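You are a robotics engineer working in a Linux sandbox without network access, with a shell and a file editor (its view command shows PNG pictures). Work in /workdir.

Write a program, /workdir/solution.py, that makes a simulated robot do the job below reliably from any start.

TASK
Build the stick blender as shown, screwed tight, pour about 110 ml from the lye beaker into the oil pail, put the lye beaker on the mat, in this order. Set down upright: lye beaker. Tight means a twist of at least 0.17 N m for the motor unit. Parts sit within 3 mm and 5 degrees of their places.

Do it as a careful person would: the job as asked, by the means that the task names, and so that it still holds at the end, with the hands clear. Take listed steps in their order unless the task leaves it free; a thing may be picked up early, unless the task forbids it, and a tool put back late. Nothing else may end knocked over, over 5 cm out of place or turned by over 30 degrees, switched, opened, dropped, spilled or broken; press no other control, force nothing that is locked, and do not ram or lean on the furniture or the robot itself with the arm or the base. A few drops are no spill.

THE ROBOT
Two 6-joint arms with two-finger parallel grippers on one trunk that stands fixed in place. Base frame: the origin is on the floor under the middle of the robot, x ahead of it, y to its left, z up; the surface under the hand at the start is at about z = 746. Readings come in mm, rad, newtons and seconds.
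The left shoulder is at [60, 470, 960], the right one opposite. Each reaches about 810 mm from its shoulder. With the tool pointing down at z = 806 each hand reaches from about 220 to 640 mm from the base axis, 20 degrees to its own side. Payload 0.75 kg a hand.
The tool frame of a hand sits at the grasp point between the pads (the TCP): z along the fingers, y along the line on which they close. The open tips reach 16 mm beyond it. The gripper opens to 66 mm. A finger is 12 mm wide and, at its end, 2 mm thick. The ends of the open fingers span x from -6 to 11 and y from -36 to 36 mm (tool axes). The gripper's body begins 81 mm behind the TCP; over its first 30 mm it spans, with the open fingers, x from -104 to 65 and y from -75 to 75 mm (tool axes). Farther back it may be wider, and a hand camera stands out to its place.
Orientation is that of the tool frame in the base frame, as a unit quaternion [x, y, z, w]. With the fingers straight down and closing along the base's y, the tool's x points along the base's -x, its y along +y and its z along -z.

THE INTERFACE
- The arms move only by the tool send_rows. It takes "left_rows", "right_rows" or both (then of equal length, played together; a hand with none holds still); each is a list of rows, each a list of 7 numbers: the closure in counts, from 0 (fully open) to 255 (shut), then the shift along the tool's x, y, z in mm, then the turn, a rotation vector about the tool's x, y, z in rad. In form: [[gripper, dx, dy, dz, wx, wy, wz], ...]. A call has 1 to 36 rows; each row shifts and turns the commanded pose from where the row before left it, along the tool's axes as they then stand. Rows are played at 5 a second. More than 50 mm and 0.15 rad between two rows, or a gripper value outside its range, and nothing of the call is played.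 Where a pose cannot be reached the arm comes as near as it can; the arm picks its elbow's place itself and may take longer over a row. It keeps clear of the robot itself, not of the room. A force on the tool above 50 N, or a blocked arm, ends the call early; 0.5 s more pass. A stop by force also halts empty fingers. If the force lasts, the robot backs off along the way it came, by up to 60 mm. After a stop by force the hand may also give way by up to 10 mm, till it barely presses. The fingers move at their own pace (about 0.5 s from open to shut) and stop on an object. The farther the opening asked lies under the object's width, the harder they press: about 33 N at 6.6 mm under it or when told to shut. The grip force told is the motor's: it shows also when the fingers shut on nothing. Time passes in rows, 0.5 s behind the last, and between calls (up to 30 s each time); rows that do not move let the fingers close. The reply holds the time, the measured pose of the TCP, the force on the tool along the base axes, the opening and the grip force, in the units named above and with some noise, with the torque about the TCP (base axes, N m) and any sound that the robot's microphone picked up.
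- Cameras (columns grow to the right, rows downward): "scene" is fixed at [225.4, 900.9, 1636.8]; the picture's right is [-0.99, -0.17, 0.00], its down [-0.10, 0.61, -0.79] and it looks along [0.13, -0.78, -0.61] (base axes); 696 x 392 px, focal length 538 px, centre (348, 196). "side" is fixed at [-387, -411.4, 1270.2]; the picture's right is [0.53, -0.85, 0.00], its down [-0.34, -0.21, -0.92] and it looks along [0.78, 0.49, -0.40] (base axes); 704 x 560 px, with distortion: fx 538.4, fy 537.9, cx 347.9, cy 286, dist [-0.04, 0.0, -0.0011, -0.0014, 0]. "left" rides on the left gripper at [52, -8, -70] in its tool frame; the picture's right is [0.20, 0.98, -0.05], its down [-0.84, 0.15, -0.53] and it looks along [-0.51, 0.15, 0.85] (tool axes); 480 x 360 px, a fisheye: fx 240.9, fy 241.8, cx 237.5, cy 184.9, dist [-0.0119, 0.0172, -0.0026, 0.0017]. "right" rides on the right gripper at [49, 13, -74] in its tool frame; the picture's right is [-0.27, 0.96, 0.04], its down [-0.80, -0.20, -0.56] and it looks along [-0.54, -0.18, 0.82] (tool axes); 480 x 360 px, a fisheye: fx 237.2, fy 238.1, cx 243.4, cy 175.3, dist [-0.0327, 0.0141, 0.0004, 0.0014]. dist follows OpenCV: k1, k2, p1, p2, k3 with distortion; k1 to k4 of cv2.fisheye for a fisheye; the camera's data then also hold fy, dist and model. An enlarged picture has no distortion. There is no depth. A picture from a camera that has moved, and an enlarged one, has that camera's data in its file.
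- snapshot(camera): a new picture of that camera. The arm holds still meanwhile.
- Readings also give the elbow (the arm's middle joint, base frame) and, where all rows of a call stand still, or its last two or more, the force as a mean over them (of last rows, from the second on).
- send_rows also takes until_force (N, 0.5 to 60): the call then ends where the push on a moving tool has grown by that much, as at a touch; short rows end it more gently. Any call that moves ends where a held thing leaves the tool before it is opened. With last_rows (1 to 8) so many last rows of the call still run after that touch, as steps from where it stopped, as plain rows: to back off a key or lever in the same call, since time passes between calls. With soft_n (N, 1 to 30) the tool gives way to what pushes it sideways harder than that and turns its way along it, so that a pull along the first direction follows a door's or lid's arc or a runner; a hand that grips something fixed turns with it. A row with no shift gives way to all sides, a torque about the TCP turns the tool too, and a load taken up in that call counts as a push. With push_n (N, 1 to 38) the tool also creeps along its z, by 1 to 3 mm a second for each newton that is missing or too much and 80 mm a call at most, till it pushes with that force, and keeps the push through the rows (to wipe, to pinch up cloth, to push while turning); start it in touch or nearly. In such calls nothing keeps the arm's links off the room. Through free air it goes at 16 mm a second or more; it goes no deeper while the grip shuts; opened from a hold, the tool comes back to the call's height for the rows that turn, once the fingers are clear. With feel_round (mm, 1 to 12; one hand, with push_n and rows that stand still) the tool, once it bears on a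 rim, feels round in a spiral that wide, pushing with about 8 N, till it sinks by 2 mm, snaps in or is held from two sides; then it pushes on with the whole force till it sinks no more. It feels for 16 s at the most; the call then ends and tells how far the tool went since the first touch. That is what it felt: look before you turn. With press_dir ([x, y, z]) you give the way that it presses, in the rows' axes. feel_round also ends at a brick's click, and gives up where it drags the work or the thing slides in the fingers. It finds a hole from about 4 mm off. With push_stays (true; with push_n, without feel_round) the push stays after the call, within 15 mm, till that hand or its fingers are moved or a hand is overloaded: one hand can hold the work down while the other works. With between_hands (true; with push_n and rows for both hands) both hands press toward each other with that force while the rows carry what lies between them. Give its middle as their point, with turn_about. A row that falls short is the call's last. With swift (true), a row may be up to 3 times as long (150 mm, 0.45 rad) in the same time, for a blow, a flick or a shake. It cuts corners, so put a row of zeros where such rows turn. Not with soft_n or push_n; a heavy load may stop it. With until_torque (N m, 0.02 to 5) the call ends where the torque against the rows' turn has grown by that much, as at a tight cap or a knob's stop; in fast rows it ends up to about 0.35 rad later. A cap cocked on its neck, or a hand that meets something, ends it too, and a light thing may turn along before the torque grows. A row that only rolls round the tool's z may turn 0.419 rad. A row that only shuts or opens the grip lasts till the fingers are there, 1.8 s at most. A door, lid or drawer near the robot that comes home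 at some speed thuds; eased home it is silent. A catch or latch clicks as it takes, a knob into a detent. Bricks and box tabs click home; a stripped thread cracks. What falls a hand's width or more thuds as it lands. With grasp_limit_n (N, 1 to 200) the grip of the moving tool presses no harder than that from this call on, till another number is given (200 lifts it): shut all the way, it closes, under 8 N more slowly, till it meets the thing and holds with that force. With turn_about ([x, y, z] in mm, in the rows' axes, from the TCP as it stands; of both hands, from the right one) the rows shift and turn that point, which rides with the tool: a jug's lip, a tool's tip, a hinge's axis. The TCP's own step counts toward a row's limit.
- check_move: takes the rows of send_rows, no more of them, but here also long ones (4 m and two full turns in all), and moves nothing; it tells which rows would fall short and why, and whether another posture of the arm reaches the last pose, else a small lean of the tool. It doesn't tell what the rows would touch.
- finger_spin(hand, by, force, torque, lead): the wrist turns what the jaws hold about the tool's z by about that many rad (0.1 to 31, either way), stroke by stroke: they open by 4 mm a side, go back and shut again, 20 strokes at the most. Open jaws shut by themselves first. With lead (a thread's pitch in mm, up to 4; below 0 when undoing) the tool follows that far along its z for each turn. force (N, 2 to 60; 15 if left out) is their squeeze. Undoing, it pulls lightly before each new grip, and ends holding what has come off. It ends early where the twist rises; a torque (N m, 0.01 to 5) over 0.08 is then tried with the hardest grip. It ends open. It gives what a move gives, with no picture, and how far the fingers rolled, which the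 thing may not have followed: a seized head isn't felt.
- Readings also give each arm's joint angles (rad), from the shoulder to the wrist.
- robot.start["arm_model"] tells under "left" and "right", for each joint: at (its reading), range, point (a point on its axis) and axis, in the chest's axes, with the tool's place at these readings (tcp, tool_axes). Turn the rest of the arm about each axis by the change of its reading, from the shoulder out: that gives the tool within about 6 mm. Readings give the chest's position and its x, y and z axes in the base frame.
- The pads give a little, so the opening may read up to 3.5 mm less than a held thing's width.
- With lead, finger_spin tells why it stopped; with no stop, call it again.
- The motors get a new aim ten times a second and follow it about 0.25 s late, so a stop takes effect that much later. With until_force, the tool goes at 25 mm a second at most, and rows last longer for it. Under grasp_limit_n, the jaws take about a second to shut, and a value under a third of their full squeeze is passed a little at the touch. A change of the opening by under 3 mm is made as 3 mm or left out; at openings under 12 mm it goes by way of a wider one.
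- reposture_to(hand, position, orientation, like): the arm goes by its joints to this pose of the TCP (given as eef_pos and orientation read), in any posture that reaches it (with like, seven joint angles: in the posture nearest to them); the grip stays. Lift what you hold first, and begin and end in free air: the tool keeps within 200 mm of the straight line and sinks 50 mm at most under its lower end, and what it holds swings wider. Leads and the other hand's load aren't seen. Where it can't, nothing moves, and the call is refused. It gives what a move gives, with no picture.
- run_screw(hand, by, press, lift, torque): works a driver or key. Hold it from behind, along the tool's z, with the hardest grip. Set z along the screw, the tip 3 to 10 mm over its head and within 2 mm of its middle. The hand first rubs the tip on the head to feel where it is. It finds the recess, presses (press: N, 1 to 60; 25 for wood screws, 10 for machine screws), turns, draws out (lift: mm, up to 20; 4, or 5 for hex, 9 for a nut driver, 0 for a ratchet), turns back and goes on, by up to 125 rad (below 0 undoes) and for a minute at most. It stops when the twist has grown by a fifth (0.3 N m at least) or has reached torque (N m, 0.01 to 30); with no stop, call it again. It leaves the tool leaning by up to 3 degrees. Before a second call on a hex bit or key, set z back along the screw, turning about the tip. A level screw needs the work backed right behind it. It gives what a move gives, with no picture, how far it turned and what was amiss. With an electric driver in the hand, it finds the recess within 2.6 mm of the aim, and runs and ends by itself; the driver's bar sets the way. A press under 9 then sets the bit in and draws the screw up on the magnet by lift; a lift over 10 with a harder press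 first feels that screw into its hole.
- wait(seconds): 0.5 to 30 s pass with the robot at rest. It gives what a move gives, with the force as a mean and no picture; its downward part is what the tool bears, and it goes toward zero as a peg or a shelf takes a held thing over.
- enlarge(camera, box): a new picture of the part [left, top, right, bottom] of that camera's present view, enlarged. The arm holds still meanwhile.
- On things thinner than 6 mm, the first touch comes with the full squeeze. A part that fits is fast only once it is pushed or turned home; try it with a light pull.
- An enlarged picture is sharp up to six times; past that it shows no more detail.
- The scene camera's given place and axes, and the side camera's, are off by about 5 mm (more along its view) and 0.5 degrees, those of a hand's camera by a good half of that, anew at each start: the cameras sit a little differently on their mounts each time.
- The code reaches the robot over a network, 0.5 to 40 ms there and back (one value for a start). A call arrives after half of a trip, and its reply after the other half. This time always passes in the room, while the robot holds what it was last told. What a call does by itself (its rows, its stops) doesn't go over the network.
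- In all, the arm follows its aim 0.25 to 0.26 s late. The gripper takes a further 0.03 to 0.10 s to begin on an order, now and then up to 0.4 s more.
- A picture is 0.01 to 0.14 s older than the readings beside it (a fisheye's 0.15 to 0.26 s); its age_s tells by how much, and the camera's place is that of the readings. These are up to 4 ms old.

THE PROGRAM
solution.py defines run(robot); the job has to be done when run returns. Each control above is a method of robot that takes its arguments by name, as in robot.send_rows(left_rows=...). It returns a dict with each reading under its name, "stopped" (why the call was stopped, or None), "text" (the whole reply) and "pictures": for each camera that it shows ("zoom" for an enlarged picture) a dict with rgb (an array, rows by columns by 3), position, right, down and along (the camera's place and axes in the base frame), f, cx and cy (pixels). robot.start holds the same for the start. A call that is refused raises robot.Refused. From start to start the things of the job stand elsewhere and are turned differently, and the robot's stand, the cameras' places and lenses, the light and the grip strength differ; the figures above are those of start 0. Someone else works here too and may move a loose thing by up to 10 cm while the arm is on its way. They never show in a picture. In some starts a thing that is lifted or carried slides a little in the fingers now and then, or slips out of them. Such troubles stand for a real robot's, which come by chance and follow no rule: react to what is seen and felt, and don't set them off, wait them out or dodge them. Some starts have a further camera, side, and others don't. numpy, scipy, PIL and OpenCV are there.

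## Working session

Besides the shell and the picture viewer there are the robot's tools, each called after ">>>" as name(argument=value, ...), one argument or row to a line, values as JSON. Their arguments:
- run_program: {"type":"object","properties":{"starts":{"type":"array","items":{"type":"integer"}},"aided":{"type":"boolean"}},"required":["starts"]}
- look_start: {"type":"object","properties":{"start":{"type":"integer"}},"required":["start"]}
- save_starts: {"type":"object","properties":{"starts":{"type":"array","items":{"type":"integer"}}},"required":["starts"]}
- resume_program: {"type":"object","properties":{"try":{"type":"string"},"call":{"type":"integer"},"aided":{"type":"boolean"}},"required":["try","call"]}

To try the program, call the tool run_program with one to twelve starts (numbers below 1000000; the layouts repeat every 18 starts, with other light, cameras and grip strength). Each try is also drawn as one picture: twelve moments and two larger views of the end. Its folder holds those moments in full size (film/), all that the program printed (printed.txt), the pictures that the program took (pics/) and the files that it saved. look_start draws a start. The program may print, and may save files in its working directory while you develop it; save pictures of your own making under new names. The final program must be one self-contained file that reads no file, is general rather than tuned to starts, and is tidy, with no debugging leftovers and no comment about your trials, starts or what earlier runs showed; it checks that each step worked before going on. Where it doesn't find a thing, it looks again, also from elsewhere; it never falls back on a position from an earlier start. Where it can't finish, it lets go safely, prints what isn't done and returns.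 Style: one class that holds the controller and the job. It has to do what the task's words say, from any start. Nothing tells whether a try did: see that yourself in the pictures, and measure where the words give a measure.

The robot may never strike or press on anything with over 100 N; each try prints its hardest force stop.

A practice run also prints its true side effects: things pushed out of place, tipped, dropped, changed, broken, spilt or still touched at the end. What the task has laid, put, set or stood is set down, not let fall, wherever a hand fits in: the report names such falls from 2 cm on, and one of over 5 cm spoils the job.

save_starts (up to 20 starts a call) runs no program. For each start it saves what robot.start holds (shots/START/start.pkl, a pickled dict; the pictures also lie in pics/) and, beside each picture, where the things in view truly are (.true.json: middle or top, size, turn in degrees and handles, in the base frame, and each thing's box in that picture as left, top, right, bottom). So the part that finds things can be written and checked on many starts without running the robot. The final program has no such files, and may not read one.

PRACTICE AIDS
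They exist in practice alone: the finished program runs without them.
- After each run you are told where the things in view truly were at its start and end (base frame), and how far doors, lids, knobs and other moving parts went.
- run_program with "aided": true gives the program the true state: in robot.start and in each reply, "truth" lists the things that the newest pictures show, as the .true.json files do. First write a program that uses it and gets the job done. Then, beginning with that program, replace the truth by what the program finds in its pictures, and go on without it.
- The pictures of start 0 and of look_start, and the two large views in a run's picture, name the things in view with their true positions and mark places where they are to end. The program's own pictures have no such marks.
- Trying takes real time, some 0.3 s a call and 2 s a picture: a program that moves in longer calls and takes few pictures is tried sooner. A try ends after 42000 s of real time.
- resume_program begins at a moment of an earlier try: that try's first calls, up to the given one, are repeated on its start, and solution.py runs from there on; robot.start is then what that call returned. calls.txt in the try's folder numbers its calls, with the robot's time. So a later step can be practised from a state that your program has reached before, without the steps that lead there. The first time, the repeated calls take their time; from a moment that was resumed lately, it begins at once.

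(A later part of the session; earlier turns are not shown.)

```bash
cd /workdir/src && cat p4_see.py
```

```text
    # --------------------------------------------------------------------------------------- seeing

    def look(self, camera, target, width):
        """An enlarged picture of a place, as a list that is empty if the camera does not point there."""
        posture = self.posture()
        seen = apply(inv(self.camera_pose(camera, camera.mount, posture)), target[None])[0]
        angle = np.arctan2(norm(seen[:2]), seen[Z])
        pixel = camera.centre + camera.focal * unit(seen[:2]) * (angle if camera.fisheye else np.tan(angle))
        if angle > 0.95 or (pixel < 0).any() or (pixel > camera.size).any():
            return []
        half = np.clip(camera.focal * np.arctan(width / 2 / norm(seen)), camera.size[1] / 12, camera.size[0] / 4)
        pixel = np.clip(pixel, half + 1, camera.size - half - 1)
        if not self.at_rest:
            self.pause()
        box = [*(pixel - half).tolist(), *(pixel + half).tolist()]
        picture = self.call("enlarge", camera=camera.name, box=box)["pictures"]["zoom"]
        look = develop(picture)
        look.camera, look.mount, look.posture = camera, self.mount_of(camera.arm, picture), self.posture()
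        look.slack = np.zeros(6)
        return [look]

    def vantages(self, arm, target, distances, pitches):
        """Free postures from which a hand's camera faces a target, and the camera's places in them."""
        azimuth, pitch, roll, distance = self.random.uniform(*zip((-np.pi, np.pi), pitches, (-1.2, 1.2), distances), (4000, 4)).T
        gaze = shift(target) @ heading(azimuth, pitch, roll) @ shift(np.outer(-distance, UP))
        tools = gaze @ turn(Y, GAZE) @ shift(-place(self.cameras[arm.name].mount))
        q = self.joints(arm, tools, 1)
        easy = np.flatnonzero(strain(q) < 0.5)[:600]
        free = easy[self.room(arm, q[easy]) > TRAVEL_ROOM] if len(easy) else easy
        return q[free], place(gaze)[free]

    def glance(self, target, width, arms):
        """Pictures of a place from the fixed cameras and those of the given arms."""
        cameras = [camera for camera in self.cameras.values() if not camera.arm or any(camera.arm is arm for arm in arms)]
        return [look for camera in cameras for look in self.look(camera, target, width)]

    def watch(self, arm, points, pitches):
        """Brings a hand's camera to where it sees the points past the other arm, and from another side than that."""
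        other, target = self.other(arm), points.mean(0)
        postures, eyes = self.vantages(arm, target, (190, 480), pitches)
        if len(postures):
            posture = {other.name: Record(q=[other.q, *other.sweep][-1], gap=other.gap)}
            aside = abs(np.cross(unit((eyes - target) * [1, 1, 0]), unit(self.tool(other)[:3, Z] * [1, 1, 0]))[:, Z])
            merits = aside - norm(eyes - target, axis=1) / 400 - strain(postures) - 0.15 * norm(postures - arm.q, axis=1)
            shortlist = np.argsort(-merits)[:80]
            best = max(shortlist, key=lambda i: merits[i] - 3 * self.hidden(points, eyes[i], posture).mean())
            self.travel(arm, postures[best])

    def tour(self, arms):
        """Pictures of the whole work area from all cameras, the hands' from postures that differ widely."""
        looks = []
        for arm in arms:
            self.park(arm)
        for camera in self.cameras.values():
            if not camera.arm:
                looks += [look for spot in SURVEY_SPOTS for look in self.look(camera, spot, 330)]
        for arm in arms:
            postures, _ = self.vantages(arm, np.array([430, 40 + SHOULDERS[arm.name][Y] / 8, 0]), (380, 560), (0.65, 1.4))
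            stations = [postures[0]]
            while len(stations) < 6:
                apart = norm((postures[:, None] - stations) / postures.std(0), axis=-1)
                stations.append(postures[apart.min(1).argmax()])
            while stations:
                self.travel(arm, stations.pop(norm((stations - arm.q) * JOINT_LEVERS, axis=1).argmin()))
                looks += [look for spot in SURVEY_SPOTS for look in self.look(self.cameras[arm.name], spot, 380)]
            self.park(arm)
        return looks

    def hidden(self, points, eye, posture, besides=None):
        """Which of the points the robot or a thing hides from the eye."""
        hidden = np.zeros(len(points), bool)
        for hand, arm in posture.items():
            hidden |= behind_balls(points, eye, self.balls(self.arms[hand], arm.q, arm.gap), BODY.radius)
        rise = (PLATFORM[1, Z] - self.table.value - points[:, Z]) / (eye[Z] - points[:, Z])
        hidden |= (rise > 0) & (rise < 1) & (points[:, X] + rise * (eye[X] - points[:, X]) < PLATFORM[1, X])
        for thing in self.things.values():
            if thing is besides or thing.name == "beaker":
                continue
            inside = apply(inv(self.shape_frame(thing)), np.vstack([points, eye]))
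            middle, rays = UP * thing.form.height / 2 - inside[-1], unit(inside[:-1] - inside[-1])
            near = np.flatnonzero(middle @ middle - (rays @ middle) ** 2 < (thing.form.radius + 3) ** 2 + thing.form.height ** 2 / 4)
            if len(near):
                hidden[near] |= hides(thing.form, inside[near], inside[-1], swell=2)
        return hidden

    def sight(self, look, thing):
        """The edge points of a thing that a picture should show, or None."""
        camera, frame = self.look_pose(look), self.shape_frame(thing)
        seen = inv(camera) @ frame
        extent = max(thing.form.radius, thing.form.height / 2)
        middle = apply(seen, UP[None] * thing.form.height / 2)[0]
        if middle[Z] < 5 or (abs(project(look, middle) - look.size / 2) > look.size / 2 + 1.5 * extent * look.focal / middle[Z]).any():
            return None
        points, directions = outline(thing.form, place(inv(seen)), np.sqrt(extent) / 2)
        shown = in_frame(look, project(look, apply(seen, points)))
        shown[shown] = ~self.hidden(apply(frame, points[shown]), place(camera), look.posture, besides=thing)
        return Record(look=look, thing=thing, points=points[shown], directions=directions[shown]) if shown.sum() > 5 else None

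    def fit(self, looks, things, reaches, shared=(), slack=SLACK):
        """Adjusts the things' poses, and the shared unknowns, till their outlines lie on the pictures' edges.

        Each round looks for edges within one of the reaches (mm). Gives each thing's share of edges found.
        """
        sights = [(i, k, sight) for i, look in enumerate(looks) for k, thing in enumerate(things)
                  for sight in [self.sight(look, thing)] if sight]
        slots = [(numbers, i) for numbers in [*shared, *(thing.nudge for thing in things)] for i in np.flatnonzero(numbers.spread)]
        spread = np.array([numbers.spread[i] for numbers, i in slots])
        count = len(slots)

        def state():
            cameras = inv(np.array([self.look_pose(look) for look in looks]))
            return cameras[:, None] @ np.array([self.shape_frame(thing) for thing in things])

        seen, rates, found = state(), [], np.zeros((len(things), 2))
        for (numbers, i), change in zip(slots, spread * 1e-4):
            numbers.value[i] += change
            motion = (state() @ inv(seen) - IDENTITY) / change
            rates.append(motion[..., [X, Y, Z, Z, X, Y], [3, 3, 3, Y, Z, X]])  # as a shift and a turn
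            numbers.value[i] -= change
        rates = np.stack(rates, -1)
        for reach in reaches:
            slacks = np.array([look.slack for look in looks])
            trust = 1 / (1 + ((slacks / slack) ** 2).sum(1, keepdims=True) / 20)
            prior = np.append(spread ** -2, trust / slack ** 2)
            normal = np.diag(prior)
            pull = -prior * np.append([numbers.value[i] - numbers.expected[i] for numbers, i in slots], slacks)
            found[:] = 0
            for i, k, sight in sights:
                jacobian, offsets, weights, agreement = edge_equations(sight, seen[i, k], reach)
                chain = np.hstack([rates[i, k], np.eye(6)])
                columns = np.append(np.arange(count), count + 6 * i + np.arange(6))
                normal[np.ix_(columns, columns)] += chain.T @ (jacobian.T * weights @ jacobian) @ chain
                pull[columns] += (weights * offsets) @ jacobian @ chain
                found[k] += agreement.sum(), len(agreement)
            change = np.linalg.solve(normal, pull)
            for (numbers, i), amount in zip(slots, change):
                numbers.value[i] += amount
            for look, amount in zip(looks, change[count:].reshape(-1, 6)):
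                look.slack = look.slack + amount
            seen = state()
        return found[:, 0] / (found[:, 1] + 10)

    def open_cells(self, look, thing):
        """A coarse map of the parts of a picture where neither the robot nor a known thing would hide a thing."""
        camera = self.look_pose(look)
        rows, columns = (np.arange(CELL / 2, extent + CELL, CELL) for extent in look.size[::-1])
        pixels = np.column_stack(grid(rows, columns)[::-1])
        rays = unit(np.column_stack([(pixels - look.centre) / look.focal, np.ones(len(pixels))])) @ camera[:3, :3].T
        if thing.holder or thing.seated:
            depths = norm(self.middle(thing) - place(camera))
        else:
            depths = camera[Z, 3] / np.maximum(-rays[:, Z:], 0.05)
        hidden = self.hidden(place(camera) + rays * depths, place(camera), look.posture, thing)
        return cv2.dilate(hidden.reshape(len(rows), -1).astype(np.uint8), None) == 0

    def views(self, looks, thing):
        return [(look, inv(self.look_pose(look)), self.open_cells(look, thing)) for look in looks]

    def support(self, thing, views, pose, offsets, blur, unseen=0.0):
        """How well the pictures' edges bear out a thing at a pose, for each of a list of shifts of that pose.

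        Where little of the thing would show, the result tends to the value of unseen.
        """
        frame, doubt = self.shape_frame(thing, pose), 0.2 + 0.03 * len(views)
        total, weight = np.zeros((2, len(offsets)))
        extent = max(thing.form.radius, thing.form.height / 2)
        for look, into, cells in views:
            seen = into @ frame
            middle = apply(seen, UP[None] * thing.form.height / 2)[0]
            span = (extent + abs(offsets).max()) * look.focal / max(middle[Z], 1)
            if middle[Z] < 30 or (abs(project(look, middle) - look.size / 2) > look.size / 2 + span).any():
                continue
            points, directions = outline(thing.form, place(inv(seen)), extent / 7 + 3)
            points = apply(seen, points)
            normals = edge_normals(look, points, directions @ seen[:3, :3].T)
            pixels = project(look, points + (offsets @ into[:3, :3].T)[:, None])
            framed = in_frame(look, pixels)
            cell = (pixels * framed[..., None] / CELL).astype(int)
            shown = framed & cells[cell[..., 1], cell[..., 0]]
            total += (edge_support(look, pixels, normals, blur * look.focal / middle[Z]) * shown).mean(1)
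            weight += shown.mean(1)
            doubt = doubt + 0.2 * (framed ^ shown).mean(1)
        return (total + unseen * doubt) / (weight + doubt)

    def search(self, thing, looks, stance, yaws, area, heights=(0.0,)):
        """The likeliest pose of a thing in an area, and its support.

        The stance is its pose at the origin, and yaws is the range of turns about the vertical that look different.
        """
        views = self.views(looks, thing)
        extent = max(thing.form.radius, thing.form.height / 2)
        stride = 4 + extent / 9

        def best_near(spot, yaw, tile, views):
            scores = self.support(thing, views, shift(spot) @ turn(Z, yaw) @ stance, tile, stride / 2)
            return scores.max(), spot + tile[scores.argmax()], yaw

        tile = np.column_stack(grid(*[(np.arange(12) - 5.5) * stride] * 2, heights))
        tiles = [np.mean(ends) + 12 * stride * (np.arange(count) - (count - 1) / 2)
                 for ends, count in zip(area.T, np.ceil(np.ptp(area, axis=0) / (12 * stride)))]
        some_views = [views[i] for i in self.random.permutation(len(views))[:28]]
        candidates = [best_near([x, y, 0], yaw, tile, some_views)
                      for yaw, x, y in zip(*grid(np.arange(yaws[0], yaws[1] + 1e-3, 2 * stride / extent), *tiles))]
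        for keep in (8, 4):
            stride /= 2.5
            ticks = np.arange(-4, 5) * stride
            tile = np.column_stack(grid(ticks, ticks, ticks[2:-2] * 1.5 if len(heights) > 1 else 0))
            turns = ticks[3:-3] * 1.7 / extent if yaws[1] > yaws[0] else [0]
            best = sorted(candidates, key=lambda candidate: -candidate[0])[:keep]
            candidates = [max((best_near(spot, yaw + more, tile, views) for more in turns), key=lambda candidate: candidate[0])
                          for _, spot, yaw in best]
        score, spot, yaw = max(candidates, key=lambda candidate: candidate[0])
        return shift(spot) @ turn(Z, yaw) @ stance, score

    def new_thing(self, name):
        scale = self.kit_scale if name in KIT else unknown([0.05 if name == "leaflet" else 0], 1.0)
        return Record(name=name, form=SHAPES[name], scale=scale, clarity=0.3 if name == "beaker" else 0.4,
                      holder=None, seated=False, fast=False, lost=False)

    @staticmethod
    def put(thing, pose, spread, holder=None):
        """Notes where a thing is, and how freely a fit may shift and turn it along its own axes."""
        thing.pose, thing.nudge, thing.holder = pose, unknown(spread), holder

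    def find(self, thing, looks, area):
        """Searches an area of the table for a thing and, if it is there, notes its pose."""
        if thing.name == "leaflet":
            stance, yaws = LEAFLET_STANCE, (-0.5, 0.5)
        else:
            stance, yaws = IDENTITY, (0, 0 if thing.form.slab is None else np.pi / 2)
        finds = [self.search(thing, looks, stance, yaws, area)]
        if thing.name == "motor" or thing.name in PARTS and finds[0][1] < 0.7 * thing.clarity:
            finds.append(self.search(thing, looks, lying_stance(thing.form, thing.scale.value), (0, 2 * np.pi), area))
        pose, score = max(finds, key=lambda find: find[1])
        if score < 0.5 * thing.clarity:
            return False
        if thing.name == "leaflet":
            self.put(thing, pose, LEANING)
        elif pose[Z, Z] < 0.5:
            self.put(thing, self.dark_end_first(thing, looks, pose) if thing.name == "motor" else pose, LYING)
        else:
            self.put(thing, pose, STANDING if thing.form.slab is None else SQUARE)
        self.things[thing.name], thing.lost = thing, False
        return True

    def dark_end_first(self, thing, looks, pose):
        """The pose of the motor, turned end for end if the dark band of its foot shows at the other end."""
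        frame, contrast = self.shape_frame(thing, pose), 0.0
        for look in looks:
            camera = self.look_pose(look)
            facing = unit(place(inv(frame) @ camera) * [1, 1, 0]) * thing.form.radius
            points = apply(frame, facing + np.outer([7, thing.form.height - 7], UP))
            pixels = project(look, apply(inv(camera), points))
            if in_frame(look, pixels).all() and not self.hidden(points, place(camera), look.posture, thing).any():
                contrast += np.diff(colours_at(look, pixels)[:, 0])[0]
        return pose if contrast >= 0 else pose @ shift(UP * thing.form.height * thing.scale.value) @ turn(X, np.pi)

    def presence(self, thing, looks, unseen=0.0):
        """The support for a thing where it is thought to be, give or take a little."""
        offsets = np.column_stack(grid(*[np.arange(-2.0, 3.0)] * 2, 0))
        return self.support(thing, self.views(looks, thing), self.pose(thing), offsets, 0.8, unseen).max()

    def calibration(self):
        """The unknowns of the robot, the table and the kit."""
        return [self.table, self.kit_scale, *(camera.error for camera in self.cameras.values()),
                *(numbers for arm in self.arms.values() for numbers in (arm.offsets, arm.base, arm.sag))]

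    def align_on_pail(self, looks):
        """Calibrates roughly: the pail is found in each picture by itself, then all are made to agree."""
        pail = self.new_thing("pail")
        finds = [self.search(pail, [look], IDENTITY, (0, 0), WORK_AREA, np.arange(-48, 49, 16)) for look in looks]
        places, scores = np.array([place(pose) for pose, _ in finds]), np.array([score for _, score in finds])
        centre = np.median(places[np.argsort(-scores)[:15]], axis=0) * [1, 1, 0]
        self.put(pail, shift(centre), STANDING)
        chosen = np.flatnonzero((scores > 0.33) & (norm(places - centre, axis=1) < 110))
        for i in chosen:
            looks[i].slack[:3] = (places[i] - centre) @ self.look_pose(looks[i])[:3, :3]
        for looseness in (30, 6, 2):
            self.fit([looks[i] for i in chosen], [pail], [4, 3, 3, 2], self.calibration(), SLACK * looseness)
        for look in looks:
            look.slack = np.zeros(6)
        self.things["pail"] = pail
        return self.fit(looks, [pail], [5, 4, 3, 2, 2], self.calibration(), SLACK * 2)[0]

    def size_kit(self, looks):
        """Finds the kit's scale from the jig."""
        jig, area, scales, scores = self.new_thing("jig"), WORK_AREA, np.arange(0.88, 1.13, 0.02), []
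        finds = []
        for self.kit_scale.value[0] in scales[3:-1:3]:
            finds.append(self.search(jig, looks, IDENTITY, (0, np.pi / 2), area))
        pose, views = max(finds, key=lambda find: find[1])[0], self.views(looks, jig)
        for self.kit_scale.value[0] in scales:
            scores.append(self.support(jig, views, pose, np.column_stack(grid(*[np.arange(-5.0, 6.0)] * 2, 0)), 0.8).max())
        self.kit_scale.value[0] = scales[np.argmax(scores)]

    def survey(self):
        """Finds all the things and calibrates the arms and cameras on them."""
        looks = self.tour(self.arms.values())
        self.things = {}
        for numbers in self.calibration():
            numbers.value[:] = numbers.expected
        self.align_on_pail(looks)
        self.size_kit(looks)
        for thing in map(self.new_thing, list(SHAPES)[1:]):
            if not self.find(thing, looks, LEAFLET_AREA if thing.name == "leaflet" else WORK_AREA):
                raise RuntimeError(f"the {thing.name} is not found")
            if thing.name == "leaflet":
                self.fit(looks, [thing], [8, 6, 4, 3, 2], [thing.scale])
            elif thing.name in ("jig", "shaft", "motor"):
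                self.calibrate(looks, [4, 3, 3, 2, 1.5])
        self.calibrate(looks, [2, 1.5, 1, 1, 0.7, 0.7])
        for thing in self.things.values():
            thing.clarity = self.presence(thing, looks)
        level = self.level_in(self.things["beaker"], looks, np.arange(56, 90, 0.1)) - MENISCUS["beaker"]
        self.fill = volume("beaker", BEAKER_FLOOR, level)
        self.put(self.things["jig"], self.pose(self.things["jig"]), FIXED)
        self.things["jig"].seated = self.things["leaflet"].seated = True
        self.floor = 0.0

    def calibrate(self, looks, reaches):
        self.fit(looks, [thing for thing in self.things.values() if thing.name != "leaflet"], reaches, self.calibration())

    def find_again(self, arm, thing):
        """Looks for a thing that has gone from its place: first round that place, then all over the table."""
        spot, looks = self.middle(thing) * [1, 1, 0], []
        del self.things[thing.name]
        floor, self.floor = self.floor, thing.form.height * thing.scale.value[0]
        try:
            postures, eyes = self.vantages(arm, spot, (330, 520), (0.7, 1.4))
            visited = [spot + UP * 400]
            for _ in range(min(4, len(postures))):
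                best = (norm(eyes[:, None] - visited, axis=-1).min(1) - 60 * norm(postures - arm.q, axis=1)).argmax()
                visited.append(eyes[best])
                self.travel(arm, postures[best])
                looks += self.glance(spot + UP * 40, 380, [arm])
                if len(visited) > 2 and self.find(thing, looks, spot[:2] + [[-130], [130]]):
                    break
            else:
                looks = self.tour([free for free in self.arms.values() if not free.held])
                if not self.find(thing, looks, WORK_AREA):
                    raise RuntimeError(f"the {thing.name} is nowhere to be seen")
        finally:
            self.things[thing.name], self.floor = thing, floor
        self.fit(looks, [thing], [2, 1.5, 1, 1])

    def still_in_place(self, arm, thing, width):
        """Checks with a free hand that a thing and its loose neighbours have not been moved; finds those that have."""
        looks = self.glance(self.middle(thing), width, [other for other in self.arms.values() if other is arm or other.held])
        near = [other for other in self.things.values()
                if not other.seated and not other.holder and norm(self.middle(other) - self.middle(thing)) < 250]
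        gone = [other for other in near if self.presence(other, looks, float(other is not thing)) < 0.45 * other.clarity]
        for other in gone:
            self.find_again(arm, other)
        if not gone:
            self.fit(looks, [thing], [2, 1.5, 1, 0.7])
        return not gone

    def find_in_hand(self, thing, looks):
        """Notes how a held thing has slid or swung between the pads, and gives its support."""
        tool, views, pose = self.tool(thing.holder), self.views(looks, thing), self.pose(thing)
        pads = tool @ shift(PAD)

        def best_near(swing, slide, tile, blur):
            swung = pads @ turn(Y, swing) @ inv(pads) @ pose
            scores = self.support(thing, views, swung, (slide + tile) @ swung[:3, :3].T, blur)
            scores -= 0.002 * norm(slide + tile, axis=1) + 0.15 * abs(swing)
            return scores.max(), swing, slide + tile[scores.argmax()]

        coarse = np.column_stack(grid(np.arange(-10, 11, 2), 0, np.arange(-24, 25, 2)))
        candidates = [best_near(swing, 0, coarse, 1.3) for swing in np.arange(-10, 11) * 0.035]
        candidates = sorted(candidates, key=lambda candidate: -candidate[0])[:3] + [(0, 0, 0)]
        fine = np.column_stack(grid(np.arange(-3, 4), np.arange(-2, 3), np.arange(-3, 4))) * 0.8
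        score, swing, slide = max((best_near(swing + more, slide, fine, 0.6) for _, swing, slide in candidates
                                   for more in np.arange(-2, 3) * 0.012), key=lambda candidate: candidate[0])
        self.put(thing, inv(tool) @ pads @ turn(Y, swing) @ inv(pads) @ pose @ shift(slide), HELD, thing.holder)
        return score

    def measure_held(self, thing, below):
        """Looks at a held thing and at the things below it from all sides, and fits them."""
        size = thing.form.height * thing.scale.value[0]
        looks = self.glance(self.middle(thing) - UP * 30, size + 100, self.arms.values())
        if not self.grips(thing.holder, thing):
            raise RuntimeError(f"the {thing.name} has left the hand")
        self.find_in_hand(thing, looks)
        self.fit(looks, [thing] + [self.things[name] for name in below], [2, 1.5, 1, 0.7, 0.5, 0.5])

    def level_in(self, vessel, looks, levels):
        """At which of the levels the edge of the liquid shows on a vessel's wall."""
        heights, angles = grid(levels, SPINS)
        points = bore(vessel.name, heights)[:, None] * spoke(angles) + np.outer(heights, UP)
        total, weight = np.zeros((2, len(levels)))
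        for look in [look for look in looks if self.sight(look, vessel)]:
            camera = self.look_pose(look)
            seen = inv(camera) @ self.pose(vessel)
            pixels = project(look, apply(seen, points))
            normals = edge_normals(look, apply(seen, points), spoke(angles + np.pi / 2) @ seen[:3, :3].T)
            shown = in_frame(look, pixels) & ~hides(vessel.form, points, place(inv(seen)))
            shown[shown] = ~self.hidden(apply(self.pose(vessel), points[shown]), place(camera), look.posture, vessel)
            total += (edge_support(look, pixels, normals, 0.5) * shown).reshape(len(levels), -1).sum(1)
            weight += shown.reshape(len(levels), -1).sum(1)
        self.profile = np.convolve(total / (weight + 10), np.hanning(19), "same") / 9
        return levels[self.profile.argmax()]
```

```bash
cd /workdir/src && sed -n 1,300p p5_job.py
```

```text
    # ---------------------------------------------------------------------- taking and setting down

    @staticmethod
    def grasp(thing, height, pitch, roll=0.0):
        """The tool's pose in a thing's frame when the pads hold it at a height of its axis."""
        return shift(UP * height * thing.scale.value) @ heading(0.0, pitch, roll) @ shift(-PAD)

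    def present_grasp(self, thing):
        return inv(self.pose(thing)) @ self.tool(thing.holder)

    @staticmethod
    def drawn_back(tools, distance, rise=1.0):
        """Tool poses moved back from a grasp, and upward."""
        return shift(distance * unit(rise * UP - tools[..., :3, Z])) @ tools

    @staticmethod
    def open_gap(thing):
        return min(OPENING, HANDLING[thing.name].width + 24) if thing.name != "shaft" else OPENING

    @staticmethod
    def lifted(thing, tools):
        return shift(UP * (CARRY_HEIGHT if thing.name == "beaker" else LIFT)) @ tools

    def rate_holds(self, arm, thing, grasp, poses, start=None):
        """Costs, joints and poses of holding a thing on the table, for each spin of each pose about its axis.

        The hand's path runs from above down to the thing, and from there back.
        """
        poses = (poses.reshape(-1, 1, 4, 4) @ turn(Z, SPINS)).reshape(-1, 4, 4)
        tools = poses @ grasp
        paths = [self.lifted(thing, tools)] + [self.drawn_back(tools, APPROACH * share) for share in (0, 0.5, 1)]
        costs, q = self.rate_paths(arm, np.stack(paths, 1), start, load=HANDLING[thing.name].weight,
                                   gap=self.open_gap(thing), touching=[thing.name, "mat"],
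                                   cargo=None if start is None else (thing, inv(grasp)))
        return costs + 4 * abs(tools[:, Z, Y]), q, poses

    def choose_grasp(self, thing, rate_goal, pitches=None, margins=MARGINS):
        """The arm, grasp, spin and approach posture that serve best for taking a thing and for what is to follow."""
        handling, best = HANDLING[thing.name], Record(cost=np.inf)
        ways = list(itertools.product((0, np.pi), enumerate(pitches or handling.pitches), self.arms.values()))
        for self.margin in margins:
            for roll, (rank, pitch), arm in ways:
                grasp = self.grasp(thing, handling.grip, pitch, roll)
                costs, q, _ = self.rate_holds(arm, thing, grasp, self.pose(thing))
                costs += 0.1 * rank + 0.5 * roll
                for i in costs.reshape(-1, 6).argmin(1) + np.arange(0, len(SPINS), 6):
                    cost = costs[i] + (rate_goal(arm, grasp, q[i, 0]) if costs[i] < best.cost else 0)
                    if cost < best.cost:
                        best = Record(cost=cost, arm=arm, grasp=grasp, spin=SPINS[i], posture=q[i, -1])
            if best.cost < np.inf:
                break
        return best

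    @staticmethod
    def grips(arm, thing):
        return abs(arm.gap + 1.5 - HANDLING[thing.name].width * thing.scale.value[0]) < 4

    def close_on(self, arm, thing):
        """Shuts the fingers gently on a thing; tells whether they meet it."""
        width = HANDLING[thing.name].width * thing.scale.value[0]
        for gap in (width + 8, width + 2, width - 3, 0):
            if gap < arm.gap - 3:
                self.set_gap(arm, gap, grasp_limit_n=20 if thing.name == "beaker" else 200)
        self.pause()
        return self.grips(arm, thing)

    def let_go(self, arm, gap=OPENING, rise=0.3):
        """Opens the fingers and draws the hand back."""
        arm.held, arm.load = None, 0.0
        tool = self.tool(arm)
        self.line(arm, tool, NO_FORCE)
        self.set_gap(arm, min(gap, arm.gap + 7))
        self.set_gap(arm, gap)
        self.line(arm, self.drawn_back(tool, APPROACH, rise), stride=10)

    def lift(self, arm, thing):
        """Lifts a thing off the table; if it is too heavy that far out, it is first drawn nearer."""
        weight, tool = HANDLING[thing.name].weight, self.tool(arm)
        for _ in range(10):
            tools = shift(np.array([[0], [10], [20]]) * spoke(SPINS)[:, None]) @ tool
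            costs, q = self.rate_paths(arm, tools[:, 1:], bends=np.sign(arm.q[4:5]), load=weight)
            burdens = weight_torques(np.vstack([q[:, 1], arm.q]), weight)[:, 1]
            costs[~(burdens[:-1] < burdens[-1] - 0.08)] = np.inf
            if burdens[-1] < EASY_LIFT + 0.2 or costs.min() == np.inf:
                break
            tool = tools[costs.argmin(), -1]
            self.line(arm, tool, NO_FORCE, stride=5)
        arm.load = weight
        self.line(arm, self.lifted(thing, tool), stride=8)
        if self.tool(arm)[Z, 3] < tool[Z, 3] + LIFT / 2:
            raise RuntimeError(f"the {thing.name} does not come off the table")

    def pick(self, thing, rate_goal, pitches=None):
        """Takes a thing from the table and lifts it. Gives the arm that holds it."""
        for _ in range(5):
            choice = self.choose_grasp(thing, rate_goal, pitches)
            if choice.cost == np.inf:
                break
            arm = choice.arm
            self.park(self.other(arm))
            self.set_gap(arm, self.open_gap(thing))
            self.travel(arm, self.raised(arm, choice.posture))
            if not self.still_in_place(arm, thing, 330):
                continue
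            self.go(arm, choice.posture)
            self.settle(arm, self.drawn_back(self.pose(thing) @ turn(Z, choice.spin) @ choice.grasp, APPROACH - 12), within=1.5)
            if not self.still_in_place(arm, thing, 230):
                continue
            pose = self.pose(thing) @ turn(Z, choice.spin)
            self.line(arm, pose @ choice.grasp, stride=8)
            self.settle(arm, pose @ choice.grasp, within=0.8)
            hold = inv(self.tool(arm)) @ pose
            if self.close_on(arm, thing):
                self.put(thing, hold, HELD, arm)
                arm.held = thing
                self.lift(arm, thing)
                return arm
            self.let_go(arm, self.open_gap(thing), rise=1)
        raise RuntimeError(f"the {thing.name} cannot be taken")

    def lower(self, arm, goal, stride=3.0):
        """Lowers the tool to a pose till it is borne up. Gives how far above that pose it has stopped."""
        height = self.tool(arm)[Z, 3] - goal[Z, 3]
        while True:
            height -= max(stride, min(8, height / 5))
            self.line(arm, shift(UP * height) @ goal, NO_FORCE)
            above = self.tool(arm)[Z, 3] - goal[Z, 3]
            if above - height > 4.5 + max(height, 0) / 30 or height < -12:
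                return above

    def free_poses(self, thing):
        """Poses in which a thing could rest at free spots of the table near it."""
        spots = np.column_stack(grid(np.arange(290, 600, 50), np.arange(-400, 520, 50), 0))
        gaps = [distance_to(other.form, apply(inv(self.shape_frame(other)), spots))
                for other in self.things.values() if other is not thing]
        merits = np.minimum(np.min(gaps, 0), 130) - norm(spots - self.middle(thing), axis=1) / 8
        poses = shift(spots[np.argsort(-merits)[:8]]) @ turn(Z, np.arange(8) * 0.75 * np.pi)
        return np.concatenate([poses, poses @ lying_stance(thing.form, thing.scale.value)]) if thing.name == "motor" else poses

    def carry_over(self, arm, thing, poses):
        """Brings a held thing above the handiest of some poses on the table, and gives that pose."""
        grasp, upright = self.present_grasp(thing), thing.name == "beaker"
        costs, q, poses = self.rate_holds(arm, thing, grasp, poses, arm.q if upright else None)
        if costs.min() == np.inf:
            raise RuntimeError(f"the {thing.name} cannot be set down")
        if upright:
            self.line(arm, self.lifted(thing, poses[costs.argmin()] @ grasp))
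        else:
            self.travel(arm, q[costs.argmin(), 0])
        return poses[costs.argmin()]

    def set_down(self, arm, thing, pose):
        goal = pose @ self.present_grasp(thing)
        self.settle(arm, shift(UP * LIFT / 2) @ goal, within=1.5)
        self.lower(arm, goal)
        self.put(thing, pose, STANDING if pose[Z, Z] > 0.5 else LYING)
        self.let_go(arm, self.open_gap(thing), rise=1)

    # ------------------------------------------------------------------------------------- building

    def stack(self):
        """The jig and the parts that are in it."""
        return [name for name in KIT if self.things[name].seated]

    def seat_of(self, part):
        """Where a part's foot goes: over what it goes onto, at its height in the jig."""
        handling = HANDLING[part.name]
        below = self.things[handling.onto]
        return self.point_of(below, below.form.height) * [1, 1, 0] + UP * self.point_of(self.things["jig"], handling.seat)

    def note_seated(self, part):
        self.put(part, shift(self.seat_of(part)), SEATED)
        part.seated = True

    def rate_seatings(self, arm, part, grasp):
        """Costs and joints of lowering a part into its seat and drawing back, for each spin about its axis."""
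        handling = HANDLING[part.name]
        tools = shift(self.seat_of(part)) @ turn(Z, SPINS) @ grasp
        above = (handling.entry - handling.seat) * part.scale.value + 2 * HOVER
        paths = [shift(UP * above * share) @ tools for share in (1, 0.5, 0)] + [self.drawn_back(tools, APPROACH, 0.3)]
        costs, q = self.rate_paths(arm, np.stack(paths, 1), load=handling.weight, gap=self.open_gap(part),
                                   touching=self.stack(), cargo=(part, inv(grasp)))
        if part.name == "motor":  # it is best set on where a long clockwise stroke begins
            costs = costs + 0.15 * (STROKE - stroke_lengths(costs, q[:, 2]))
        return costs, q

    def seating_cost(self, part, arm, grasp, _posture):
        return self.rate_seatings(arm, part, grasp)[0].min()

    def prospect(self, part, pose):
        """What it will cost to take a part from a pose and seat it, once those before it are in the jig."""
        things, self.things = self.things, {name: Record(**vars(thing)) for name, thing in self.things.items()}
        for name in PARTS[:PARTS.index(part.name)]:
            self.note_seated(self.things[name])
        part = self.things[part.name]
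        self.put(part, pose, FIXED)
        cost = self.choose_grasp(part, partial(self.seating_cost, part), margins=MARGINS[:1]).cost
        self.things = things
        return cost

    def lay_ready(self, part):
        """Moves a part to a free spot if it could not be mounted from where it is."""
        if self.prospect(part, self.pose(part)) < np.inf:
            return
        poses = np.array([pose for pose in self.free_poses(part) if self.prospect(part, pose) < 3])
        pitches = [sign * pitch for sign in (1, -1) for pitch in HANDLING[part.name].pitches]

        def placing_cost(arm, grasp, _posture):
            return self.rate_holds(arm, part, grasp, poses)[0].min()

        if len(poses) and self.choose_grasp(part, placing_cost, pitches).cost < np.inf:
            arm = self.pick(part, placing_cost, pitches)
            pose = self.carry_over(arm, part, poses)
            self.measure_held(part, [])
            self.set_down(arm, part, pose)
            self.park(arm)

    def upright_tool(self, part, foot):
        """The tool pose nearest to the present one in which a held part stands upright with its foot at a point."""
        pose = self.pose(part)
        return shift(foot) @ turn(Z, np.arctan2(-pose[X, Y], pose[Y, Y])) @ self.present_grasp(part)

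    def set_on(self, arm, part):
        """Carries a held part over its seat, lines it up by sight and lowers it as far as it goes by itself.

        Gives the tool's pose with the part in its seat.
        """
        handling, scale = HANDLING[part.name], part.scale.value[0]
        costs, q = self.rate_seatings(arm, part, self.present_grasp(part))
        if costs.min() == np.inf:
            raise RuntimeError(f"the {part.name} cannot be brought to its seat")
        self.travel(arm, q[costs.argmin(), 0])
        arm.sweep = [*q[costs.argmin(), ::-1], arm.q]
        seat, clear = self.seat_of(part), (handling.entry - handling.seat) * scale
        self.watch(self.other(arm), seat + np.column_stack(grid([-35, 35], [-35, 35], [0, clear, clear + 40])), (0.15, 0.7))
        arm.sweep = []
        self.measure_held(part, self.stack())
        for attempt in range(6):
            self.line(arm, self.upright_tool(part, self.seat_of(part) + UP * (clear + HOVER)), stride=8)
            self.measure_held(part, self.stack())
            goal = self.upright_tool(part, self.seat_of(part) + (attempt > 1) * 1.2 * spoke(attempt * np.pi / 2))
            self.settle(arm, shift(UP * (clear + 5)) @ goal, place(inv(self.present_grasp(part))))
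            self.heard = ""
            felt = self.lower(arm, goal)
            self.measure_held(part, self.stack())
            seen = self.point_of(part, 0) - self.seat_of(part)
            if "snap" in self.heard or norm(seen[:2]) < 3.5 and (felt + seen[Z]) / 2 < handling.rests * scale + 2:
                return goal
        raise RuntimeError(f"the {part.name} does not go into its seat")

    def level_with(self, arm, tools, below=0.0):
        """Tool poses moved to the height at which the tool is, or a little below."""
        return shift(UP * (self.tool(arm)[Z, 3] - tools[..., Z, 3:] - below)) @ tools

    def bear_down(self, arm, tool, force):
        """Presses straight down with a force, keeping to the vertical through a tool pose."""
        self.line(arm, self.level_with(arm, tool, min(force, 1)), -UP * force)
        self.learn(arm, self.path_through(arm, self.level_with(arm, tool)))

    def click_home(self, arm, home):
        """Presses the tool toward a pose, harder and harder, till a click is heard; tells whether one was."""
        bias = arm.bias.copy()
        for force in PRESSES:
            if "snap" in self.heard or arm.force > FORCE_LIMIT or self.tool(arm)[Z, 3] < home[Z, 3] - 4:
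                break
            self.bear_down(arm, home, force)
        self.bear_down(arm, home, force / 2)
        arm.bias = bias
        self.bear_down(arm, home, 0)
        return "snap" in self.heard

    def ways_to_stack(self, arm, tools, gap, rise):
        """For each of some tool poses at the stack, a hand's way there and its cost."""
        paths = np.stack([self.drawn_back(tools, APPROACH * share, rise) for share in (1, 0.5, 0)], 1)
        costs, q = self.rate_paths(arm, paths, gap=gap, touching=self.stack()[1:])
        return [Record(cost=cost, arm=arm, gap=gap, rise=rise, postures=postures, tool=tool)
                for cost, postures, tool in zip(costs, q, tools)]

    def reach(self, way):
        if way.cost == np.inf:
            raise RuntimeError("no hand reaches the stack")
        self.set_gap(way.arm, way.gap)
        self.travel(way.arm, way.postures[0])
        self.settle(way.arm, self.drawn_back(way.tool, APPROACH - 12, way.rise), within=1.5)
        self.line(way.arm, way.tool, stride=8)
        self.settle(way.arm, way.tool)

    def push_home(self, part):
        """Clicks a part home with the tips of the shut fingers; tells whether it clicked."""
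        top = self.point_of(part, part.form.height)
        tools = shift(top + UP * HOVER) @ heading(*grid(SPINS, (1.3, 1.05, 0.8))) @ shift(-FINGERTIP)
        way = cheapest(way for arm in self.arms.values() for way in self.ways_to_stack(arm, tools, 0, 2))
        self.reach(way)
        home = shift(UP * (self.seat_of(part) - self.point_of(part, 0) - HOVER)) @ way.tool
        self.heard = ""
        self.lower(way.arm, home)
        clicked = self.click_home(way.arm, home)
        self.line(way.arm, self.drawn_back(home, APPROACH, way.rise))
        self.set_gap(way.arm, OPENING)
        return clicked
```

```bash
cd /workdir/src && sed -n 300,600p p5_job.py
```

```text
        return clicked

    def screw(self, arm, stroke, press, helper=None):
        """Presses the gripped motor down and turns it clockwise, in strokes of so many steps, till the twist rises.

        A helper grips the shaft after two strokes. Gives the twist that has been reached.
        """
        motor = self.things["motor"]
        tool, axis = self.tool(arm), shift(self.seat_of(motor))
        twists, rises = [[] for _ in range(stroke)], [0.0, 0.0]

        def swing(first, last, force=None):
            spins = -SPINS[1] * np.linspace(first, last, 2 * abs(last - first) + 1)[1:]
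            self.follow(arm, self.path_through(arm, axis @ turn(Z, spins) @ inv(axis) @ tool), force)

        for strokes, step in (divmod(done, stroke) for done in range(5 * stroke if helper else THREAD)):
            if strokes and not step:
                self.bear_down(arm, self.tool(arm), 0)
                self.set_gap(arm, OPENING)
                swing(stroke, 0)
                self.settle(arm, tool, within=0.7)
                if helper and strokes == 2:
                    self.close_on(helper, self.things["shaft"])
                if not self.close_on(arm, motor):
                    raise RuntimeError("the motor is not between the fingers")
            swing(step, step + 1, -UP * press)
            idle = twists[step][:2 if helper else 30 // stroke]  # the twist shows the joints' friction, too
            rises.append(arm.twist - np.median(idle or arm.twist))
            twists[step].append(arm.twist)
            self.trace(SPINS[1] * (strokes * stroke + step + 1), rises[-1], helper)
            tight = min(rises[-3:]) > TIGHT and np.mean(rises[-3:]) > TIGHT + 2 * TWIST_NOISE
            if tight:
                break
        self.bear_down(arm, self.tool(arm), 0)
        return np.mean(rises[-3 if tight else -STROKE:])

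    def plan_tightening(self):
        """The best ways for one hand to turn the seated motor by a short stroke and the other to hold the shaft."""
        motor, shaft, plans = self.things["motor"], self.things["shaft"], []
        for arm in self.arms.values():
            helper = self.other(arm)
            arm.sweep = helper.sweep = [PARKED]
            tools = np.concatenate([self.pose(shaft) @ turn(Z, SPINS) @ self.grasp(shaft, *how)
                                    for how in itertools.product((58, 80), (0.1, 0.3, 0.5), (0, np.pi))])
            tools = np.array([way.tool for way in self.ways_to_stack(helper, tools, HELPING_GAP, 0) if way.cost < 3])
            for how in ((90, -0.05), (100, 0.35), (105, 0.7), (110, 1.05)) if len(tools) else ():
                ways = self.ways_to_stack(arm, self.pose(motor) @ turn(Z, SPINS) @ self.grasp(motor, *how), OPENING, 0.3)
                q = np.array([way.postures[-1] for way in ways])
                for i in np.flatnonzero(stroke_lengths(np.array([way.cost for way in ways]), q) > SHORT_STROKE)[::2]:
                    arm.sweep = [q[i], q[i - SHORT_STROKE]]
                    holding = cheapest(self.ways_to_stack(helper, tools, HELPING_GAP, 0))
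                    plans.append(Record(cost=ways[i].cost + holding.cost, turning=ways[i], holding=holding))
            arm.sweep = helper.sweep = []
        return cheapest(plans)

    def screw_on(self, arm):
        """Screws the gripped motor on with one hand; tells whether it is tight.

        Pressing keeps the shaft from turning along in the jig: harder, if no second hand could hold it.
        """
        self.park(self.other(arm))
        axis = shift(self.seat_of(self.things["motor"]))
        tools = axis @ turn(Z, SPINS) @ inv(axis) @ self.tool(arm)
        costs, q = self.rate_paths(arm, np.stack([tools, self.drawn_back(tools, APPROACH, 0.3)], 1),
                                   bends=np.sign(arm.q[4:5]), gap=OPENING, touching=self.stack())
        costs[0] = 0
        stroke = max(2, stroke_lengths(costs, q[:, 0])[0])
        if self.plan_tightening().cost < np.inf:
            return self.screw(arm, stroke, SCREW_PRESS) > TIGHT + TWIST_NOISE
        return self.screw(arm, stroke, FORCE_LIMIT) > TIGHT - TWIST_NOISE

    def tighten(self):
        """Tightens the motor while the other hand holds the shaft; tells whether it is tight."""
        plan = self.plan_tightening()
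        if plan.cost == np.inf:
            return False
        arm, helper = plan.turning.arm, plan.holding.arm
        self.reach(plan.turning)
        self.reach(plan.holding)
        tight = self.close_on(arm, self.things["motor"]) and self.screw(arm, SHORT_STROKE, SCREW_PRESS / 2, helper) > TIGHT
        self.let_go(helper, HELPING_GAP, rise=0)
        self.let_go(arm)
        return tight

    def check_seat(self, part):
        """Looks at a part in the stack; gives how far it is above its seat."""
        looks = self.glance(self.middle(part) - UP * 20, part.form.height + 90, self.arms.values())
        offsets = np.column_stack(grid(*[np.arange(-2.0, 3.0)] * 2, np.arange(-1.0, 10.0)))
        scores = self.support(part, self.views(looks, part), self.pose(part), offsets, 0.8, part.clarity / 2)
        if scores.max() < 0.4 * part.clarity:
            part.seated = part.fast = False
            part.lost = True
            raise RuntimeError(f"the {part.name} is not in its seat")
        part.nudge.value[:3] += offsets[(scores - 0.004 * norm(offsets, axis=1)).argmax()]
        self.fit(looks, [self.things[name] for name in self.stack()], [2, 1.5, 1, 0.7, 0.5])
        return (self.point_of(part, 0) - self.seat_of(part))[Z]

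    def mount(self, name):
        """Puts a part into its seat and makes it fast."""
        part, clicks = self.things[name], name in ("coupling", "battery")
        if not part.seated:
            for later in PARTS[PARTS.index(name):]:
                self.lay_ready(self.things[later])
            arm = self.pick(part, partial(self.seating_cost, part))
            home = self.set_on(arm, part)
            part.fast = self.click_home(arm, home) if clicks else name != "motor"
            self.note_seated(part)
            arm.held, arm.load = None, 0.0
            if name == "motor":
                part.fast = self.screw_on(arm)
            self.let_go(arm, self.open_gap(part))
        self.check_seat(part)
        self.park_both()
        if not part.fast:
            part.fast = self.push_home(part) if clicks else self.tighten()
            self.check_seat(part)
            self.park_both()
        if not part.fast:
            raise RuntimeError(f"the {name} is not fast")

    # -------------------------------------------------------------------------------------- pouring

    def pouring_poses(self, bearing, side, extra, tilts):
        """The beaker's poses as it tilts toward the pail's middle along a bearing.

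        The hand points to a side of that bearing, and the lip is an extra height above the lowest one possible.
        """
        pail, beaker = self.things["pail"], SHAPES["beaker"]
        height = np.minimum(LIP_INSET / np.tan(tilts) + RIM_GAP / np.sin(tilts) + pail.form.height,
                            beaker.height * np.cos(tilts) + CARRY_HEIGHT)
        lips = (height + extra)[..., None] * UP + [LIP_INSET - bore("pail", pail.form.height), 0, 0]
        return (shift(place(self.pose(pail))) @ turn(Z, bearing) @ shift(lips) @ turn(Y, tilts)
                @ shift([-beaker.radius, 0, -beaker.height]) @ turn(Z, side))

    def plan_pour(self, arm, grasp, start):
        """The best way to carry the beaker from a posture to the pail, to pour, and to go on to the mat."""
        beaker = self.things["beaker"]
        ways = np.column_stack(grid(SPINS[::2], np.radians([-110, -90, -70, -50, 50, 70, 90, 110]), (0, 25)))
        tools = self.pouring_poses(*ways.T[..., None], TILTS[::11]) @ grasp
        costs, q = self.rate_paths(arm, tools, start, gap=HANDLING["beaker"].width, cargo=(beaker, inv(grasp)))
        costs += 0.5 * abs(np.cos(ways[:, 1])) + ways[:, 2] / 50
        for i in np.argsort(costs)[:6]:
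            if costs[i] < np.inf:
                onward = self.rate_holds(arm, beaker, grasp, self.on_mat(), q[i, -tools.shape[1]])[0].min()
                if onward < np.inf:
                    return Record(cost=costs[i] + onward, way=ways[i], postures=list(q[i]))
        return Record(cost=np.inf)

    def on_mat(self):
        mat = self.things["mat"]
        return shift(self.point_of(mat, mat.form.height))

    def level_in_pail(self):
        pail = self.things["pail"]
        return self.level_in(pail, self.glance(self.middle(pail), 200, self.arms.values()), np.arange(15, 75, 0.1))

    def tilt_beaker(self, arm, way, first, last):
        """Tilts the beaker about its lip, slowly where the lye runs."""
        paces = np.where((beaker_keeps(TILTS) < self.fill + 15) & (last > first), 0.012, 0.04)
        rows = np.cumsum(TILTS[0] / paces)
        first, last = np.interp([first, last], TILTS, rows)
        tilts = np.interp(np.linspace(first, last, int(abs(last - first)) + 2)[1:], rows, TILTS)
        self.follow(arm, self.path_through(arm, self.pouring_poses(*way, tilts) @ self.present_grasp(arm.held)))

    def pour_lye(self):
        """Tilts the beaker till it can hold no more than should stay in it, and checks the rise in the pail."""
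        beaker, pail = self.things["beaker"], self.things["pail"]
        arm = self.pick(beaker, lambda *hold: self.plan_pour(*hold).cost)
        watcher, tilt = self.other(arm), TILTS[0]
        for _ in range(3):
            plan = self.plan_pour(arm, self.present_grasp(beaker), arm.q)
            if plan.cost == np.inf:
                raise RuntimeError("the beaker cannot be brought to the pail")
            self.line(arm, self.pouring_poses(*plan.way, tilt) @ self.present_grasp(beaker))
            arm.sweep = [arm.q, *plan.postures[-9:]]
            self.watch(watcher, self.middle(pail) + 0.8 * pail.form.radius * spoke(SPINS), (0.6, 1.0))
            arm.sweep = []
            if self.still_in_place(watcher, pail, 260):
                break
            self.park(watcher)
        else:
            raise RuntimeError("the pail does not stay in its place")
        self.measure_held(beaker, ["pail"])
        self.line(arm, self.pouring_poses(*plan.way, tilt) @ self.present_grasp(beaker))
        if self.oil_level is None:
            self.oil_level = self.level_in_pail() - MENISCUS["pail"]
        rest = self.fill - DOSE
        try:
            for _ in range(3):
                last, tilt = tilt, np.interp(-rest, -beaker_keeps(TILTS), TILTS)
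                self.tilt_beaker(arm, plan.way, last, tilt)
                self.pause(3)
                poured = volume("pail", self.oil_level, self.level_in_pail())
                self.trace_pour(arm, tilt, poured, self.fill)
                if poured > DOSE - 12:
                    break
                rest -= DOSE - poured
        finally:
            self.tilt_beaker(arm, plan.way, np.arccos(self.pose(beaker)[Z, Z]), TILTS[0])
        print(f"poured about {poured:.0f} ml")

    def put_beaker_on_mat(self):
        beaker, mat = self.things["beaker"], self.things["mat"]

        def placing_cost(arm, grasp, posture):
            return self.rate_holds(arm, beaker, grasp, self.on_mat(), posture)[0].min()

        arm = beaker.holder or self.pick(beaker, placing_cost)
        watcher = self.other(arm)
        for _ in range(3):
            self.park(watcher)
            pose = self.carry_over(arm, beaker, self.on_mat())
            tools = self.drawn_back(pose @ self.present_grasp(beaker), np.array([[0], [APPROACH]]))
            arm.sweep = [arm.q, *self.path_through(arm, tools)]
            self.watch(watcher, self.middle(mat) + 0.7 * mat.form.radius * spoke(SPINS), (0.5, 1.2))
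            arm.sweep = []
            if self.still_in_place(watcher, mat, 260):
                break
        self.measure_held(beaker, ["mat"])
        self.set_down(arm, beaker, pose)
        self.still_in_place(arm, beaker, 260)
        if abs(place(inv(self.pose(mat)) @ self.pose(beaker))[:2]).max() > mat.form.slab[X] - beaker.form.radius:
            raise RuntimeError("the beaker is not on the mat")

    # -------------------------------------------------------------------------------- the whole job

    def put_aside(self, arm, thing):
        """Sets a held thing down at a free spot, or where it is if it has hardly left the table."""
        pose, top = self.pose(thing), max(self.point_of(self.things[name], SHAPES[name].height)[Z] for name in self.stack())
        foot = self.point_of(thing, 0) - self.point_of(self.things["jig"], 0)
        resting = thing.form.radius * thing.scale.value[0] if pose[Z, Z] < 0.5 else 0.0
        if foot[Z] < resting + 12 and norm(foot[:2]) > 30:
            self.put(thing, shift(UP * (resting - foot[Z])) @ pose, LYING if resting else STANDING)
            self.let_go(arm, self.open_gap(thing), rise=1)
            return
        if norm(foot[:2]) < 30 and foot[Z] < top + HOVER:
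            self.line(arm, shift(UP * (top + HOVER - foot[Z])) @ self.tool(arm), stride=8)
        self.park(self.other(arm))
        self.set_down(arm, thing, self.carry_over(arm, thing, self.free_poses(thing)))

    def tidy_up(self):
        """Sets down what the hands hold, finds what they have lost, and parks them."""
        self.pause()
        for arm in self.arms.values():
            arm.sweep, thing = [], arm.held
            if thing and self.grips(arm, thing):
                self.put_aside(arm, thing)
            elif thing or arm.closure == 255:
                if thing:
                    self.put(thing, self.pose(thing), STANDING)
                    thing.lost = True
                self.let_go(arm)
        for thing in list(self.things.values()):
            if thing.lost:
                self.find_again(self.arms["left" if self.middle(thing)[Y] > 0 else "right"], thing)
        self.park_both()

    def attempt(self, *actions):
        """Runs some actions; tells whether they went through."""
        try:
            for action in actions:
                action()
        except (RuntimeError, self.robot.Refused) as trouble:
            print(f"trouble: {trouble}")
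            return False
        return True

    def run(self, first=0):
        steps = [("find the things", self.survey), *((f"mount the {name}", partial(self.mount, name)) for name in PARTS),
                 ("pour the lye", self.pour_lye), ("put the beaker on the mat", self.put_beaker_on_mat)][first:]
        while steps and (self.attempt(steps[0][1]) or any(self.attempt(self.tidy_up, steps[0][1]) for _ in range(3))):
            steps.pop(0)
        if not any(self.attempt(self.tidy_up) for _ in range(3)):
            steps.append(("clear the hands", self.tidy_up))
        print("not done: " + ", ".join(name for name, _ in steps) if steps else "all done")


def run(robot):
    BlenderJob(robot).run()
```

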